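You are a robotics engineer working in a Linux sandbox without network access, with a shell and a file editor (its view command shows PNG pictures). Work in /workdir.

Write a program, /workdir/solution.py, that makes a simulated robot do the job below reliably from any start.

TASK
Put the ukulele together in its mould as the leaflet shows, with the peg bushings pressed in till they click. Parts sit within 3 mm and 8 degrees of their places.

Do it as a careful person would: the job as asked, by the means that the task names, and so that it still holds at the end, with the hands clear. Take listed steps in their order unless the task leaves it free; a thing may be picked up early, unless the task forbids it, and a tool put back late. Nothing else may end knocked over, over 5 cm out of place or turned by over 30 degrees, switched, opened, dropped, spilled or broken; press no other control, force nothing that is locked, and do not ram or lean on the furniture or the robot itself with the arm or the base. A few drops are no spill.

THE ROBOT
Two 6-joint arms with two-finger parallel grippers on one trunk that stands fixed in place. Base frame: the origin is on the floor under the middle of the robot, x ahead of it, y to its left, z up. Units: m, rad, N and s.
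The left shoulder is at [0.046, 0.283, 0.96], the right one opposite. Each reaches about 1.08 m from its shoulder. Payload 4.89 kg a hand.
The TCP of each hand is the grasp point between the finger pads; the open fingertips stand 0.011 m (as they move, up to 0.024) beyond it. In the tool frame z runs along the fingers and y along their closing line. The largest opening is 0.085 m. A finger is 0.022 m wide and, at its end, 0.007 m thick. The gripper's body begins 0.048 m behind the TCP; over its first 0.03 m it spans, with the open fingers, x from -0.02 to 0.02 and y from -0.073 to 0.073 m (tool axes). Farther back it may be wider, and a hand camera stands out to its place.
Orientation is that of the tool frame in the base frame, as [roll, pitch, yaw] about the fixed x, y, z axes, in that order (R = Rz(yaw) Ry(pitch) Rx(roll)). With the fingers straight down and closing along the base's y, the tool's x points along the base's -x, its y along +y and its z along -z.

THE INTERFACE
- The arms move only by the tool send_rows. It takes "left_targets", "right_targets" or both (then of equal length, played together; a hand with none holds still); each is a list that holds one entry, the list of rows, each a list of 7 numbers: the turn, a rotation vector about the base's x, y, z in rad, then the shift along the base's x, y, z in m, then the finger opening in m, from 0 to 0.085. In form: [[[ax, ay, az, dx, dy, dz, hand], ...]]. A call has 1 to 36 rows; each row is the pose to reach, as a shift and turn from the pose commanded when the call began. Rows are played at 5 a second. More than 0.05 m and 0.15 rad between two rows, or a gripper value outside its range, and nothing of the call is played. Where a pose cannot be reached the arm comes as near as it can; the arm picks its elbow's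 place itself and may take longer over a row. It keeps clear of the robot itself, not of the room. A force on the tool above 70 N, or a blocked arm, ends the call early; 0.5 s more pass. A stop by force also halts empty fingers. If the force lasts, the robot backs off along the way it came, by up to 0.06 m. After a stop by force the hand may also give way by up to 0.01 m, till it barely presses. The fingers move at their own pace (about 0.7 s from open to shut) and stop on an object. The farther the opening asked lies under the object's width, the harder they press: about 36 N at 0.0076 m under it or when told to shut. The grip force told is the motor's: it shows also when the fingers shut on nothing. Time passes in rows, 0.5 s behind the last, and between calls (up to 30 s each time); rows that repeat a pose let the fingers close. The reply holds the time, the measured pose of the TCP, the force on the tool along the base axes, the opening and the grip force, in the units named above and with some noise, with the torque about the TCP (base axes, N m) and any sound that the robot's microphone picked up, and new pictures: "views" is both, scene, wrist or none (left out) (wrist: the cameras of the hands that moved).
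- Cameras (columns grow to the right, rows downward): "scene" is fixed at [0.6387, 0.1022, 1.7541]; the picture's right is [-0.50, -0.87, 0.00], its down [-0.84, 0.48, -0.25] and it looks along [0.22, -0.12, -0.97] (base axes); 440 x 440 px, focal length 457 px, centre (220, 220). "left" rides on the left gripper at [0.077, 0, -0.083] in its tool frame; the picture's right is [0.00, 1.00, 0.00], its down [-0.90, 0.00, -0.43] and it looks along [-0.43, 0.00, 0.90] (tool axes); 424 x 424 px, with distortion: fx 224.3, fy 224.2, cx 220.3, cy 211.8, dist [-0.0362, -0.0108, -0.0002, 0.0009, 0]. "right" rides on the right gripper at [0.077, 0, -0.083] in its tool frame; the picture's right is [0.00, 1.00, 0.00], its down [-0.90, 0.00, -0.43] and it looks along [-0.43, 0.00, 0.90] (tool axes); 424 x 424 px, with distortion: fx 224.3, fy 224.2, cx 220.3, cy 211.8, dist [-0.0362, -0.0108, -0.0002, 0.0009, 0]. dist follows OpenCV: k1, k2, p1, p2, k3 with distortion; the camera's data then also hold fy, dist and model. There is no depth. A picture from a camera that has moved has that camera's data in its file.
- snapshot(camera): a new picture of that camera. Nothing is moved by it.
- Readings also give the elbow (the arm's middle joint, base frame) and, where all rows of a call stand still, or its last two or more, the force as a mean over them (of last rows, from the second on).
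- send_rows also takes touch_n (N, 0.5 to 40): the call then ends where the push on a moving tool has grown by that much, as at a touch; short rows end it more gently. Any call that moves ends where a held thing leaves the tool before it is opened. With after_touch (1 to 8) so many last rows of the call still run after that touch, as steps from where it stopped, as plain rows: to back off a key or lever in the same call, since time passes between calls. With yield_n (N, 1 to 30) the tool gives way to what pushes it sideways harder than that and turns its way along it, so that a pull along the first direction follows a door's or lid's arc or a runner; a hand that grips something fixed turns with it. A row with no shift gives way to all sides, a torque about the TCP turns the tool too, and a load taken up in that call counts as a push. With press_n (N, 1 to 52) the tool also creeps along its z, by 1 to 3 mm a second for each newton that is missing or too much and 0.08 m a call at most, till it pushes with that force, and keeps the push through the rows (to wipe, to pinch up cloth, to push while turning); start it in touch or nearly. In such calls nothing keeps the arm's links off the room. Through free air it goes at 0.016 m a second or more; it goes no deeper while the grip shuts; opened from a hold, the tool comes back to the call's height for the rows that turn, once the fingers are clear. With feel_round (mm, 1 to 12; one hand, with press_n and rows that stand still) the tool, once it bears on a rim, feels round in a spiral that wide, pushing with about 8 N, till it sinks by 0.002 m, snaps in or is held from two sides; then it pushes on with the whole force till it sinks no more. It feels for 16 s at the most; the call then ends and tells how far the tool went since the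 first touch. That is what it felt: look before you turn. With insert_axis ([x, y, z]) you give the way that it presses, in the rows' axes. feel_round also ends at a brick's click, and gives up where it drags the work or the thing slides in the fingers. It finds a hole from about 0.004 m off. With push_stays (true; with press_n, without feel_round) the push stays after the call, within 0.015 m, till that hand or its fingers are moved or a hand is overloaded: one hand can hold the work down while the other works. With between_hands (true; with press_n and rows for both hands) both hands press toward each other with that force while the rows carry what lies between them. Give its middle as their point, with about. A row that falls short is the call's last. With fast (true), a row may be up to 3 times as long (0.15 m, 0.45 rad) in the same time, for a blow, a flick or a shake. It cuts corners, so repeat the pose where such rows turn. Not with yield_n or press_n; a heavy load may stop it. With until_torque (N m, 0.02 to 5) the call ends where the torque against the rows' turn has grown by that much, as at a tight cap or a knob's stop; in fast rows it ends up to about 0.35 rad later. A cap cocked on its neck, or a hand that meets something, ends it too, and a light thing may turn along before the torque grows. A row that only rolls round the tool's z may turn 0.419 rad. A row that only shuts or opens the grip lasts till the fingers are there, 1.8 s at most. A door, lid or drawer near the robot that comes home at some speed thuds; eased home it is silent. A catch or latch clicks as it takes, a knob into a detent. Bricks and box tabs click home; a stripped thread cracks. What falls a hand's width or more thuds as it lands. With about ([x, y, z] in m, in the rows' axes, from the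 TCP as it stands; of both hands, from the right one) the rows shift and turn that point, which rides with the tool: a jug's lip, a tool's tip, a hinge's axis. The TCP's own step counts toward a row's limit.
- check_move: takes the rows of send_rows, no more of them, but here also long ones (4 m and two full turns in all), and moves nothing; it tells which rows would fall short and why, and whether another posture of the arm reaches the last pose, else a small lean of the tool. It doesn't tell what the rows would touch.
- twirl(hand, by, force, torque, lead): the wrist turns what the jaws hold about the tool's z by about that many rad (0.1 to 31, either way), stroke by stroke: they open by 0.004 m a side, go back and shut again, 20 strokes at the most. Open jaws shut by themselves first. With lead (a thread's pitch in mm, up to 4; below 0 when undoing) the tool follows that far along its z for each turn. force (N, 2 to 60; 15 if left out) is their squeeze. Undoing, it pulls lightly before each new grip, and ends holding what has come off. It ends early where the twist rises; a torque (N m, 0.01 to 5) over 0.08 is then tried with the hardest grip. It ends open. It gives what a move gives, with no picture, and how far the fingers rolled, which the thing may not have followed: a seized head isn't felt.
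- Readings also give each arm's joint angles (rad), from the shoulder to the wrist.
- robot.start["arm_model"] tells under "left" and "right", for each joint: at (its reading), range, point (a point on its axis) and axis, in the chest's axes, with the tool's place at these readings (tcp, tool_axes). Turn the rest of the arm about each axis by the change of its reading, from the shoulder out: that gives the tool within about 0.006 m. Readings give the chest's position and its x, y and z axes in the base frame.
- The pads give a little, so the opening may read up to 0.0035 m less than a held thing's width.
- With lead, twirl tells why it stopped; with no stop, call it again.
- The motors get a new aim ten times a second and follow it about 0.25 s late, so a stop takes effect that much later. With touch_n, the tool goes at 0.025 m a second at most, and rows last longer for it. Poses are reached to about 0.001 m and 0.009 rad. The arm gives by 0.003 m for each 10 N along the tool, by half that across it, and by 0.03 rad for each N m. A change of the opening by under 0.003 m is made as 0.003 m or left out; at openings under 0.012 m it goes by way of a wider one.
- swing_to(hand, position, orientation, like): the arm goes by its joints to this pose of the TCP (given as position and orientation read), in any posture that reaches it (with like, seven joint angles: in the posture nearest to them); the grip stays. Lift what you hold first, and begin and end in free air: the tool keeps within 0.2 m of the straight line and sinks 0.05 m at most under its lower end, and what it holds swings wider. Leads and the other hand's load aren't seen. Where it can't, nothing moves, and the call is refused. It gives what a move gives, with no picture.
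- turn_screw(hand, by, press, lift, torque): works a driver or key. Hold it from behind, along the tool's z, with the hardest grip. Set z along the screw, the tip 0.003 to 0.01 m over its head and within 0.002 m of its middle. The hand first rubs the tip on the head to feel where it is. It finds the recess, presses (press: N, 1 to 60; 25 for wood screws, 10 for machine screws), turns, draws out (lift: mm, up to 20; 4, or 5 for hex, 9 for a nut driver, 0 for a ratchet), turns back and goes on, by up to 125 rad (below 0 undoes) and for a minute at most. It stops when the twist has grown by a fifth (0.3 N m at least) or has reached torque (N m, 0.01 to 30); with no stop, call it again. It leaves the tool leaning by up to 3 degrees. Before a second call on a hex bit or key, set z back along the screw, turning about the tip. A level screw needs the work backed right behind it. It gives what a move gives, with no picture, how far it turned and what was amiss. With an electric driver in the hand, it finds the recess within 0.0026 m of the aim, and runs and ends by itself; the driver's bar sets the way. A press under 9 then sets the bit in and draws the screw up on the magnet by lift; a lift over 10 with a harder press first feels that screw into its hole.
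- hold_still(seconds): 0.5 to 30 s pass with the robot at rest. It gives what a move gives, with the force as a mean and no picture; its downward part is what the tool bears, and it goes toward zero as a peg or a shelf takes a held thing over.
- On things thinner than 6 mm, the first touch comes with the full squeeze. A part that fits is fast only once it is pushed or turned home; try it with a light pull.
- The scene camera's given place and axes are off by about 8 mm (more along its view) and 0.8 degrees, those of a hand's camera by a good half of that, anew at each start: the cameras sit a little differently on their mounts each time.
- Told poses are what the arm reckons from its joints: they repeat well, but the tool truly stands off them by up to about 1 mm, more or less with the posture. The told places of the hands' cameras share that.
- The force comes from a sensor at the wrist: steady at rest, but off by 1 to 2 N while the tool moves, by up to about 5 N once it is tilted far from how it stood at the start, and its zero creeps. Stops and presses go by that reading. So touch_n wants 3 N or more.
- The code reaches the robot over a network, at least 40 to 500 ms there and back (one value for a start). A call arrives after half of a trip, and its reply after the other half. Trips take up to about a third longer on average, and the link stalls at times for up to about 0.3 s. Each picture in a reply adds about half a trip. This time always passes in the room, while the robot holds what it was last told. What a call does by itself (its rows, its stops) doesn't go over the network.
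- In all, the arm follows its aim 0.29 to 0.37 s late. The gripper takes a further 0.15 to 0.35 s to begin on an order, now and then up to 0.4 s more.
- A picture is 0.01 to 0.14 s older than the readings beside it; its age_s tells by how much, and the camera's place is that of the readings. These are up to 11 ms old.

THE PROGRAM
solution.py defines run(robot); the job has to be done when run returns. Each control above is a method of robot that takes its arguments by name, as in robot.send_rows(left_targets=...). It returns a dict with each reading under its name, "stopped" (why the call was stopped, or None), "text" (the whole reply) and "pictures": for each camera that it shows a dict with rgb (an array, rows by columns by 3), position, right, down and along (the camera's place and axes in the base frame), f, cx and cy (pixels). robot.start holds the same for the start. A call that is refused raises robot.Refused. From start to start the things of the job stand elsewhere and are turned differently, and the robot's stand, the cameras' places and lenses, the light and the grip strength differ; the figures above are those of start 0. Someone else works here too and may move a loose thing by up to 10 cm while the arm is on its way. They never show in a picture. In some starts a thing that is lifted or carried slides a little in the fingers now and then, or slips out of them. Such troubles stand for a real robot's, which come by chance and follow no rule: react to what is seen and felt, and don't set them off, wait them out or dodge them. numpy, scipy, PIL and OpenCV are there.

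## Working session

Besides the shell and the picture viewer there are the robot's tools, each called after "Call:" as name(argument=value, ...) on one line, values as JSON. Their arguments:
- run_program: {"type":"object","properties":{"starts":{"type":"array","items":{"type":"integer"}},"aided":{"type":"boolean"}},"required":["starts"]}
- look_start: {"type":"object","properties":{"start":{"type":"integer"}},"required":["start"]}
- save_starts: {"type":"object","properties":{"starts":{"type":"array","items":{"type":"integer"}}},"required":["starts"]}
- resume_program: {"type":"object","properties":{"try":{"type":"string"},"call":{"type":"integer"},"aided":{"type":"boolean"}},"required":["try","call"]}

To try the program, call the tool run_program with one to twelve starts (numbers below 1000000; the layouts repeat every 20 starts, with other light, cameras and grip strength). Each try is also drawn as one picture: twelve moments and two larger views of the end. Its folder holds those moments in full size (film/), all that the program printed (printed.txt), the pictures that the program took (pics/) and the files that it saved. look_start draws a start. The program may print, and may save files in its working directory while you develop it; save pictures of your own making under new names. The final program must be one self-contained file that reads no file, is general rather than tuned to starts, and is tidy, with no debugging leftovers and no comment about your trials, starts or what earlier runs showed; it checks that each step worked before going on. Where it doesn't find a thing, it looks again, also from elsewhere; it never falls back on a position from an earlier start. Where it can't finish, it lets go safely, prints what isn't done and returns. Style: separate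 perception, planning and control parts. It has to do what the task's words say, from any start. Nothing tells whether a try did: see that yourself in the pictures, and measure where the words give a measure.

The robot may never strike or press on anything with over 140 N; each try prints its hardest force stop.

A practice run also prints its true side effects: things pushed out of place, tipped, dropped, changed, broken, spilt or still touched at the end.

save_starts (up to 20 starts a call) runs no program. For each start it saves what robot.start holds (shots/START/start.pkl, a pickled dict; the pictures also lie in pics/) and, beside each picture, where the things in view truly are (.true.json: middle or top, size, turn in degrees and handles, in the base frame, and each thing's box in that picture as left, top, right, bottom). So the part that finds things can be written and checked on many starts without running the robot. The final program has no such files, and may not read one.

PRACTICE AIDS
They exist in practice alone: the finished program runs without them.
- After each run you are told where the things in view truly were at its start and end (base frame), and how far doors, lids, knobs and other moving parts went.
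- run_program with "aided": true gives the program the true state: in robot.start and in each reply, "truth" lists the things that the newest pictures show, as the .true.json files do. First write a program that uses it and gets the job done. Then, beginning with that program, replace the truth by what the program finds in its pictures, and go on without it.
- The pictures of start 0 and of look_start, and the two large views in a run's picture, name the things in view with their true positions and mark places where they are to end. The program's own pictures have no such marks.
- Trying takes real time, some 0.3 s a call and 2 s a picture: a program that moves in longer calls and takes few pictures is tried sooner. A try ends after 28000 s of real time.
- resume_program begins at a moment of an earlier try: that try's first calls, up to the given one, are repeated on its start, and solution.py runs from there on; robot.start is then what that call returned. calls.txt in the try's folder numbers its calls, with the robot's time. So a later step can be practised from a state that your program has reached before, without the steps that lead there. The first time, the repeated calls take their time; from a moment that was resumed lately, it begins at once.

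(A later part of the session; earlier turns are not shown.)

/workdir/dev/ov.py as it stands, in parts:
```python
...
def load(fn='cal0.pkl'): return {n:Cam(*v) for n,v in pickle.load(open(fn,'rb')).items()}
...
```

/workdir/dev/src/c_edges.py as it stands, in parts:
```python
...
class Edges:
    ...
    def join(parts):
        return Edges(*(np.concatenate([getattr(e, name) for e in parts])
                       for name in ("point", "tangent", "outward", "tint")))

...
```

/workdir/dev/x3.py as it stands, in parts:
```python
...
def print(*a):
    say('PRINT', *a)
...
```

View /workdir/v/a.png

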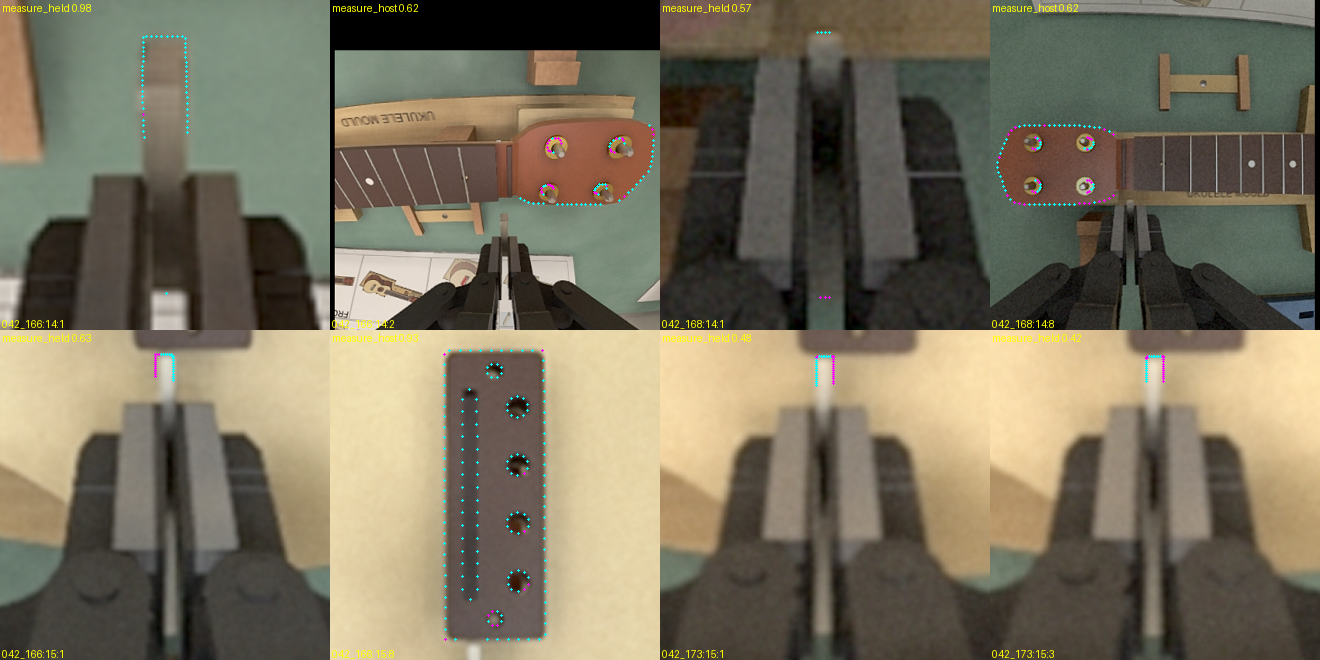

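```bash
cd /workdir/runs; awk '/^STEP 1 /,/^STEP 2 /' 042_start167/trace.txt | grep -v "fingers [0-9]\|settle\|measure_" | cut -c1-210 | head -60; echo; awk '/^STEP 9 /,/^STEP 10 /' 042_start171/trace.txt | grep -v "settle\|measure_" | cut -c1-200 | head -90
```

```text
STEP 1 long brace call 77 t 219.8 cpu 58 MB 237
   relocate [-0.15 -0.36  0.62 -0.03  2.5   0.57] m0.89 a0.78 n343
  shove long brace [1074.1  122.6  751. ] yaw-188.7 up[-0.01  0.07  1.  ] lean41 az-20 [-31.83   4.16   0.93] call 81
   feel 3.0 asked -12.0 went [ -0.2   0.1 -12.2] False F [ 0.3  2.  -1.1] w 0.0
   found 1.08 long brace [1087.1  124.2  744.6] yaw3.7 up[ 0.01 -0.    1.  ] False TRUTH [([1088.0, 124.0, 746.0], 4.0, 0)] around [1042.28  127.1   750.97] cpu 10 call 91
   relocate [ 0.04 -0.03  1.02  2.98 -5.32  1.23] m0.91 a0.89 n348
  shove long brace [1087.1  124.2  745.6] yaw3.8 up[ 0.02 -0.    1.  ] lean40 az-20 [-32.62  -3.57   0.85] call 95
   feel 3.0 asked -12.0 went [ -0.2  -0.2 -11.4] False F [ 0.5  1.6 -1. ] w 0.0
   found 1.02 long brace [1095.   132.9  743.1] yaw24.7 up[-1. -0. -0.] True TRUTH [([1096.0, 133.0, 743.0], 16.0, 90)] around [1055.14  120.78  745.6 ] cpu 11 call 105
   relocate [ 0.6  -0.76 -0.58 -0.12 -0.76 -0.  ] m0.94 a1.00 n355
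  shove long brace [1095.9  132.5  742.5] yaw24.7 up[-1. -0. -0.] lean40 az8 [-28.22 -13.99   0.8 ] call 110
   feel 3.0 asked -12.0 went [  0.1  -0.1 -12.1] False F [ 0.2  1.7 -1.3] w 0.0
   found 1.01 long brace [1105.6  162.   742.5] yaw83.5 up[-1. -0. -0.] True TRUTH [([1107.0, 162.0, 743.0], -97.0, 90)] around [1067.26  118.3   742.5 ] cpu 11 call 121
   relocate [-0.19 -0.69  1.02 -0.12 -3.18  0.6 ] m0.94 a0.92 n339
  shove long brace [1106.3  161.7  743.5] yaw83.5 up[-1. -0.  0.] lean44 az-1 [-22.68   3.08   0.99] call 126
   feel 3.0 asked -12.0 went [  0.    0.3 -12.3] False F [ 0.4  1.4 -1.7] w 0.0
   found 1.08 long brace [1102.5  162.6  742.8] yaw-96.6 up[-1.    0.   -0.01] False TRUTH [([1103.0, 162.0, 743.0], -97.0, 90)] around [1083.5   164.96  743.53] cpu 10 call 138
   relocate [ 0.15  0.68  0.35 -0.37  2.63  1.06] m0.89 a0.83 n324
  shove long brace [1103.2  162.3  743.1] yaw-96.5 up[-1.    0.   -0.01] lean47 az8 [-21.96   4.     1.38] call 143
   feel 3.0 asked -12.0 went [  0.2  -0.1 -11.8] False F [ 0.7  2.  -0.1] w 0.0
   found 1.08 long brace [1085.4  164.9  742.5] yaw-96.5 up[-1.  0. -0.] False TRUTH [([1086.0, 165.0, 743.0], -97.0, 90)] around [1080.32  166.42  743.1 ] cpu 11 call 154
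   relocate [0.07 0.59 0.41 0.1  3.12 0.79] m0.89 a0.90 n326
  shove long brace [1086.   164.8  743. ] yaw-96.5 up[-1.    0.   -0.01] lean43 az8 [-22.7    3.89   0.89] call 159
   feel 3.0 asked -12.0 went [ -0.1   0.  -11.3] False F [ 0.5  1.5 -0.2] w 0.0
   found 1.05 long brace [1074.1  166.3  742.9] yaw83.4 up[-1.  0.  0.] True TRUTH [([1074.0, 166.0, 743.0], -97.0, 90)] around [1063.79  168.85  742.95] cpu 11 call 170
   relocate [-0.    0.24  0.92 -3.59 -0.32  1.16] m0.95 a0.93 n281
  shove long brace [1073.8  166.3  743.8] yaw83.5 up[-1. -0.  0.] lean45 az-1 [-22.71   3.08   1.09] call 175
   feel 3.0 asked -12.0 went [  0.1  -0.1 -10.9] False F [ 0.3  1.4 -1.1] w 0.0
   found 1.03 long brace [1073.9  166.5  742.9] yaw83.5 up[-1.  0.  0.] True TRUTH [([1074.0, 166.0, 743.0], 79.0, 90)] around [1050.85  169.63  743.82] cpu 12 call 186
   relocate [-0.28 -1.67 -0.59  1.73  1.58  1.81] m0.95 a0.94 n283
  shove long brace [1075.5  166.   742.3] yaw83.6 up[-1.  0.  0.] lean44 az8 [-22.29   3.91   1.02] call 191
   feel 3.0 asked -12.0 went [  0.1   0.1 -10.7] False F [0.8 1.2 1. ] w 0.0
   found 1.02 long brace [1073.7  166.6  743.5] yaw83.5 up[-1.  0.  0.] True TRUTH [([1074.0, 166.0, 743.0], -97.0, 90)] around [1053.45  170.25  742.32] cpu 6 call 202
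   relocate [-0.14 -1.08 -0.12  2.22 -0.14  1.53] m0.95 a0.94 n283
  shove long brace [1074.8  166.3  743.4] yaw83.5 up[-1.  0.  0.] lean17 az-1 [ -3.8  -29.8    0.09] call 207
   feel 3.0 asked -12.0 went [  0.2  -0.3 -12.1] False F [ 0.   0.4 -0.6] w 0.0
   found 1.02 long brace [1074.8  166.1  742.1] yaw-89.8 up[-1.  0.  0.] False TRUTH [([1075.0, 166.0, 743.0], -90.0, 90)] around [1070.79  136.38  743.36] cpu 7 call 218
PRINT long brace: the long brace is out of reach
   found 0.95 long brace [1075.   166.   748.3] yaw-89.7 up[-1.   -0.08 -0.  ] False TRUTH [([1075.0, 166.0, 743.0], -90.0, 90)] around [1074.78  166.11  742.08] cpu 8 call 225
  plan right long brace [1075.   166.   748.3] yaw-89.7 up[-1.   -0.08 -0.  ] | A [  0 -60] w11 lean22 az1 | A [0 0] w7 lean26 az0 call 225
   relocate [ 0.35  1.78 -1.1  -7.84 -0.4   2.43] m0.72 a0.81 n388
   feel 4 asked -2.5 went [ 0.1  0.  -3.2] False F [ 0.2  0.5 -0.3] w 0.0207
PRINT long brace: the fingers missed the long brace
   found 1.06 long brace [1074.2  166.   743. ] yaw-269.8 up[-1.  0.  0.] True TRUTH [([1075.0, 166.0, 743.0], -90.0, 90)] around [1076.77  165.68  747.19] cpu 9 call 242
PRINT long brace: the long brace is out of reach
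   found 0.98 long brace [1075.2  165.6  748.3] yaw-89.5 up[-1.   -0.08 -0.  ] False TRUTH [([1075.0, 166.0, 743.0], -90.0, 90)] around [1074.24  166.    743.01] cpu 10 call 249
  plan right long brace [1075.2  165.6  748.3] yaw-89.5 up[-1.   -0.08 -0.  ] | B [  0 -60] w11 lean26 az1 | A [0 0] w7 lean26 az0 call 249
   relocate [-1.11  1.75 -0.08  3.2  -0.71 -4.83] m0.66 a0.50 n215
   feel 4 asked -12.4 went [  0.1  -0.3 -12.5] False F [ 0.1  0.4 -0.9] w 0.0203
PRINT long brace: the fingers missed the long brace
   found 1.08 long brace [1074.3  166.   742.6] yaw-89.8 up[-1. -0. -0.] False TRUTH [([1075.0, 166.0, 743.0], -90.0, 90)] around [1076.92  166.74  748.18] cpu 9 call 264
PRINT TROUBLE 1 the long brace could not be put in
STEP 2 soundboard call 264 t 737.9 cpu 210 MB 349

STEP 9 peg bushing call 269 t 697.1 cpu 83 MB 317
  plan left peg bushing [ 806.6 -164.8  759.2] yaw-1.2 up[-0.  0.  1.] | A [0 0] w12 lean26 az-91 | A [0 0] w12 lean26 az-30 call 269
   relocate [ 0.22 -0.08  0.05 -0.01 -0.01  0.  ] m1.00 a1.00 n45
   feel 4 asked -9.9 went [  0.1   0.4 -10.1] False F [ 0.2 -0.2 -1. ] w 0.0189
   fingers 0.0 12.3 F [ 0.9 -0.6 -0.6]
   sight moved [-1.31 -0.07 -0.3 ] [-0.13  0.06 -0.07] ('truth', [-0.0, -0.5, -0.0], 1, 0)
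   feel 3 asked -13.1 went [  0.   -0.1 -12.8] False F [ 0.2 -0.3 -0.7] w 0.0123
   lower True [-0.06 -0.02  9.2 ]
   fingers 18.3 18.3 F [ 0.2 -0.1 -0.8]
   fingers 7.5 12.3 F [ 0.2 -0.4 -0.8]
   fingers 17.0 17.7 F [ 0.4 -0.2 -0.6]
   fingers 7.5 12.3 F [ 0.8 -0.6 -1.2]
   fingers 17.0 17.7 F [ 0.7 -0.3 -0.9]
   fingers 7.5 12.3 F [ 0.1 -0.1 -0.6]
   fingers 17.0 16.5 F [ 0.4 -0.4 -0.9]
   fingers 7.5 12.3 F [-0.1 -0.7 -0.8]
   fingers 17.0 17.7 F [ 0.1 -0.6 -1.2]
   fingers 7.5 12.3 F [ 0.2 -0.8 -1. ]
   fingers 17.0 16.5 F [ 0.3 -0.4 -0.9]
   fingers 7.5 12.3 F [-0.5 -0.2 -1.2]
   fingers 17.0 17.7 F [ 0.1 -0.3 -0.9]
   fingers 7.5 12.3 F [ 0.1 -0.5 -0.4]
   fingers 17.0 16.8 F [ 0.3 -0.6 -1.1]
   fingers 7.5 12.3 F [-0.1 -0.3 -0.6]
   fingers 17.0 16.8 F [ 0.2 -0.6 -1. ]
PRINT peg bushing: the bushing does not drop into its hole
   found 1.04 peg bushing [945.3 257.2 809. ] yaw-270.0 up[ 0. -0.  1.] True TRUTH [([946.0, 257.0, 808.0], -37.0, 2)] around [945.08 257.66 801.65] cpu 6 call 321
  plan left peg bushing [945.3 257.2 809. ] yaw-270.0 up[ 0. -0.  1.] | A [0 0] w12 lean26 az-30 | A [0 0] w12 lean26 az-30 call 321
   relocate [0.   0.11 0.06 0.01 0.01 0.  ] m1.00 a1.00 n65
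   feel 4 asked -9.9 went [ -0.1  -0.1 -10.2] False F [ 0.1 -0.7 -0.9] w 0.0192
   fingers 0.0 12.3 F [-0.1 -0.7 -0.7]
   sight moved [-0.55 -0.77 -0.14] [-0.1   0.   -0.08] ('truth', [0.5, -0.5, -0.9], 2, 0)
   feel 3 asked -8.8 went [ 0.2  0.  -8.8] False F [ 0.5 -0.5 -0.3] w 0.0123
   lower True [-0.03 -0.02 13.28]
   fingers 18.3 18.3 F [ 0.6 -0.3 -0.6]
   fingers 7.5 7.2 F [ 0.5 -0.1 -0.6]
   feel 3.0 asked -8.0 went [-0.4  0.  -1.5] True F [ 0.3 -1.   0.1] w 0.0072 h 6.65
   push (34, 9) went [ 1.6  0.3 -1.5] F [-3.8 -0.5 33.4] 
   ! stopped in row 9 (left hand): the held thing left the tool; the commanded pose is now the measured one
   push (1, 9) went [-0.9  0.   1.2] F [ 0.1 -0.1  1.5] 
   fingers 14.0 14.1 F [0.5 0.3 1.4]
   fingers 7.5 8.1 F [ 0.2 -0.5 -1. ]
   feel 3.0 asked -8.0 went [ 0.  -0.3 -0.6] True F [ 0.3 -0.7 -0.3] w 0.0081 h 6.56
   push (40, 9) went [ 0.2  0.7 -1.1] F [-6.2 -0.3 40. ] 
   push (1, 9) went [0.1 0.  1.1] F [-0.1 -0.9  1.9] 
   fingers 14.0 14.1 F [-0.1  0.1 -0.7]
   fingers 7.5 8.1 F [ 0.4 -0.4 -1. ]
   feel 3.0 asked -8.0 went [ 0.2 -0.3 -1.3] True F [ 0.3 -0.1  0.1] w 0.0084 h 6.30
   push (46, 9) went [-0.1  0.1 -1.2] F [-7.6  0.  47.2] 
   push (1, 9) went [-0.5  0.1  1.4] F [ 0.5 -0.4  1.4] 
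   fingers 14.0 14.1 F [ 0.6 -0.3 -0.8]
   fingers 7.5 8.1 F [ 0.6  0.  -0.8]
PRINT peg bushing: the bushing did not click
   found 1.06 peg bushing [945.6 257.7 808.9] yaw-270.0 up[ 0. -0.  1.] True TRUTH [([946.0, 257.0, 808.0], -8.0, 3)] around [945.36 258.17 801.56] cpu 4 call 362
  plan left peg bushing [945.6 257.7 808.9] yaw-270.0 up[ 0. -0.  1.] | A [0 0] w12 lean26 az-30 | A [0 0] w12 lean26 az-30 call 362
   relocate [-0.09 -0.11 -0.02 -0.04  0.01  0.  ] m1.00 a1.00 n71
   feel 4 asked -9.8 went [ 0.1  0.4 -8.9] False F [ 0.5 -0.2 -0.1] w 0.0192
   fingers 0.0 12.9 F [ 0.9 -0.2  0. ]
   sight moved [-0.63 -0.9  -0.14] [-0.19  0.04 -0.11] ('truth', [0.2, -0.7, 0.1], 5, 0)
   feel 3 asked -13.1 went [ -0.1   0.2 -13.1] False F [ 0.3 -0.3 -0.2] w 0.0129
   lower True [-0.09  0.08  8.92]
   fingers 18.9 18.9 F [ 0.5 -0.7  0. ]
   fingers 7.5 7.5 F [ 0.2 -0.1 -0.5]
   feel 3.0 asked -8.0 went [-0.1  0.  -2.6] True F [ 0.7 -0.9  0.7] w 0.0075 h 1.94
   ! heard: snap
   push (34, 9) went [ 1.6  0.9 -2.6] F [-2.9  0.1 32.9] snap
   push (1, 9) went [-1.1 -0.9  1.1] F [ 0.9 -0.7  0. ] 
   fingers 14.0 14.1 F [ 0.6 -0.4 -0.7]
STEP 10 peg bushing call 387 t 931.3 cpu 96 MB 355
```

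```bash
cd /workdir; python - <<'E'
import json,glob,numpy as np
for s in range(20):
    fs=glob.glob(f'shots/{s}/pics/*scene*.true.json') or glob.glob(f'shots/{s+20}/pics/*scene*.true.json')
    if not fs: print(s,'none'); continue
    T=json.load(open(fs[0])); T=T['things'] if isinstance(T,dict) and 'things' in T else T
    if s==0: print([t for t in T if 'brace' in t['name']][:1])
    out=[]
    for t in T:
        if 'brace' in t['name']:
            out.append('%s %s yaw %s tilt %s'%(t['name'][:14],t.get('centre') or t.get('middle'),t.get('yaw',t.get('turn')),t.get('tilt')))
    print(s,' | '.join(out))
E
ls runs | awk -F_start '{print $2%20, $1}' | awk '$2>=36' | sort -n | awk '{a[$1]=a[$1]" "$2} END{for(k in a) print k":"a[k]}' | sort -n | tr '\n' ';'; cat dev/src/m_kinematics.py
```

```text
[{'name': 'short brace', 'centre': [1.025, 0.117, 0.754], 'size': [0.007, 0.122, 0.012], 'yaw': 1.0, 'tilt': 0, 'foot_top_z': [0.748, 0.759], 'box': [109, 174, 157, 203]}]
0 short brace [1.025, 0.117, 0.754] yaw 1.0 tilt 0 | long brace [1.074, 0.113, 0.754] yaw 5.0 tilt 0
1 short brace [1.021, 0.163, 0.753] yaw -9.0 tilt 7 | long brace [1.06, 0.087, 0.754] yaw 0.0 tilt 0
2 short brace [1.008, 0.144, 0.746] yaw -3.0 tilt 0 | long brace [1.072, 0.089, 0.754] yaw 8.0 tilt 0
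3 short brace [1.012, 0.141, 0.746] yaw 1.0 tilt 0 | long brace [1.062, 0.135, 0.754] yaw 4.0 tilt 0
4 short brace [1.009, 0.115, 0.746] yaw -3.0 tilt 0 | long brace [1.065, 0.115, 0.754] yaw 0.0 tilt 0
5 short brace [1.012, 0.125, 0.746] yaw -3.0 tilt 0 | long brace [1.062, 0.136, 0.754] yaw -1.0 tilt 0
6 short brace [1.007, 0.163, 0.746] yaw -7.0 tilt 0 | long brace [1.068, 0.146, 0.754] yaw 1.0 tilt 0
7 short brace [1.011, 0.162, 0.746] yaw 5.0 tilt 0 | long brace [1.074, 0.122, 0.751] yaw -9.0 tilt 4
8 short brace [1.019, 0.175, 0.746] yaw -16.0 tilt 0 | long brace [1.071, 0.112, 0.754] yaw 9.0 tilt 0
9 short brace [1.029, 0.115, 0.754] yaw 0.0 tilt 0 | long brace [1.074, 0.12, 0.754] yaw 1.0 tilt 0
10 short brace [1.006, 0.14, 0.746] yaw 5.0 tilt 0 | long brace [1.059, 0.092, 0.754] yaw 2.0 tilt 0
11 short brace [1.023, 0.144, 0.753] yaw -6.0 tilt 7 | long brace [1.08, 0.134, 0.746] yaw -1.0 tilt 0
12 short brace [1.022, 0.141, 0.753] yaw -6.0 tilt 7 | long brace [1.08, 0.168, 0.746] yaw 16.0 tilt 0
13 short brace [1.018, 0.142, 0.753] yaw -8.0 tilt 7 | long brace [1.059, 0.129, 0.754] yaw -6.0 tilt 0
14 short brace [1.009, 0.115, 0.743] yaw 2.0 tilt 90 | long brace [1.072, 0.14, 0.754] yaw -4.0 tilt 0
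15 short brace [1.006, 0.116, 0.746] yaw 0.0 tilt 0 | long brace [1.063, 0.099, 0.754] yaw 2.0 tilt 0
16 short brace [1.026, 0.117, 0.754] yaw 3.0 tilt 0 | long brace [1.064, 0.103, 0.754] yaw -9.0 tilt 0
17 short brace [1.001, 0.086, 0.746] yaw 0.0 tilt 0 | long brace [1.061, 0.094, 0.754] yaw -5.0 tilt 0
18 short brace [1.027, 0.117, 0.754] yaw -3.0 tilt 0 | long brace [1.069, 0.109, 0.754] yaw 4.0 tilt 0
19 short brace [1.022, 0.173, 0.752] yaw -7.0 tilt 6 | long brace [1.073, 0.103, 0.752] yaw -9.0 tilt 5
0: 036 039 040;1: 036 039 041 042;2: 037;3: 037 038 040 041 042;4: 037 041 042;5: 037;6: 037 041 042;7: 036 039 041 042;8: 037 041 042;9: 039;10: 037;11: 036 039 040 041 042;12: 039 041 042;13: 039 041 042;14: 036 039 041 042;15: 037;16: 036 039;17: 036 039;18: 039 041 042;19: 036 039 041 042;

# ======================================================================================
# Planning
# ======================================================================================

def leaning(azimuth, lean, camera_ahead=True):
    """A tool that points down and by 'lean' toward 'azimuth', and closes across that way.

    With the camera ahead, a lean of 25 degrees makes it look straight down.
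    """
    down = np.diag([1.0, -1, -1] if camera_ahead else [-1.0, 1, -1])
    return turn(Z * azimuth) @ turn(-Y * lean) @ down


def looking(target, distance, R):
    """The tool pose with orientation R whose camera sees the target clear above the fingers."""
    camera = Pose(R=R) @ CAMERA_MOUNT
    return Pose(target - camera(unit([0, -0.27, 1]) * distance), R)


class Kinematics:
    """One arm in closed form.

    A posture is the azimuth of the arm's plane, the place of the first wrist joint in that
    plane, and the three wrist angles. Between two postures in reach, all lie in reach.
    """
    SPIN_MARGIN = 0.02
    STRETCH_MARGIN = 0.005
    WRIST_ROOM = 0.122

    def __init__(self, start, side):
        model = start["arm_model"][side]
        chest = Pose(start["chest position"], np.transpose(start["chest axes"]))
        base, shoulder, _, elbow, wrist, bend, _ = chest(np.array(model["point"]))
        across = chest.R @ model["axis"][1]
        across *= np.sign(across[1])
        tcp, along = chest(model["tcp"]), chest.R @ model["tool_axes"][2]
        self.base, self.floor = base, 0.0
        self.offset = (bend - base) @ across
        self.hand = (tcp - bend) @ along
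        self.link = np.linalg.norm(tcp - self.hand * along - bend)
        self.span = sum(np.linalg.norm(cross(a - b, across)) for a, b in ((elbow, shoulder), (wrist, elbow)))
        self.spin = model["range"][6][1]

    def posture(self, pose):
        along = pose.R[:, 2]
        centre = pose.p - self.hand * along - self.base
        azimuth = bearing(centre) - np.arcsin(self.offset / max(np.hypot(*centre[:2]), 0.2))
        ahead, across = heading(azimuth), heading(azimuth + np.pi / 2)
        link = unit(cross(along, across))
        wrist = centre - self.link * link
        return np.array([azimuth, wrist @ ahead, wrist[2], np.arctan2(link[2], link @ ahead),
                         np.arcsin(along @ across), np.arctan2(link @ pose.R[:, 1], -link @ pose.R[:, 0])])

    def pose(self, posture):
        azimuth, out, up, pitch, bend, spin = posture
        ahead, across = heading(azimuth), heading(azimuth + np.pi / 2)
        link = np.cos(pitch) * ahead + np.sin(pitch) * Z
        along = np.cos(bend) * cross(across, link) + np.sin(bend) * across
        R = np.c_[-link, cross(link, along), along] @ turn(Z * spin)
        centre = out * ahead + up * Z + self.offset * across + self.link * link
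        return Pose(self.base + centre + self.hand * along, R)

    def reaches(self, *poses, reserve=1.0):
        """Whether all poses are in reach, with this share of the usual margins to spare."""
        for pose in poses:
            _, out, up, pitch, bend, spin = self.posture(pose)
            if (not 0.25 < np.hypot(out, up) < self.span - reserve * self.STRETCH_MARGIN or abs(bend) > 1.2
                    or abs(spin) > self.spin - reserve * self.SPIN_MARGIN or not -1.0 < pitch < 1.7
                    or self.base[2] + up < self.floor + self.WRIST_ROOM):
                return False
        return True

    def in_reach(self, pose, reserve=1.0):
        """The pose, drawn toward the shoulder if it is too far, and turned back if the wrist ends before it."""
        posture = self.posture(pose)
        spin = self.spin - reserve * self.SPIN_MARGIN
        posture[5] = np.clip(posture[5], -spin, spin)
        posture[1:3] *= min(1.0, (self.span - reserve * self.STRETCH_MARGIN) / np.hypot(*posture[1:3]))
        return self.pose(posture)

    def route(self, start, end):
        """Poses from start to end, a row apart, that begin and end gently."""
        a, b = self.posture(start), self.posture(end)
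        probe = [self.pose(a + (b - a) * k / 8) for k in range(9)]
        steps = [p.inv @ q for p, q in zip(probe, probe[1:])]
        rows = 8 * max(max(np.linalg.norm(s.p) / 0.046, np.linalg.norm(turn_vector(s.R)) / 0.14) for s in steps)
        pace = np.ones(int(rows) + 2)
        pace[[0, -1]] = 0.5
        return [self.pose(a + (b - a) * part) for part in np.cumsum(pace) / pace.sum()]


def vantage(model, target, distance, swing=-22 * DEG):
    """A tool pose in reach that looks at the target as steeply as may be.

    The tool is swung out of the arm's plane, since the wrist's spin ends in that plane.
    """
    for lean in np.arange(10, 62, 3) * DEG:
        pose = looking(target, distance, leaning(bearing(target - model.base) + swing, lean))
        if model.reaches(pose):
            break
    return model.in_reach(pose)
```

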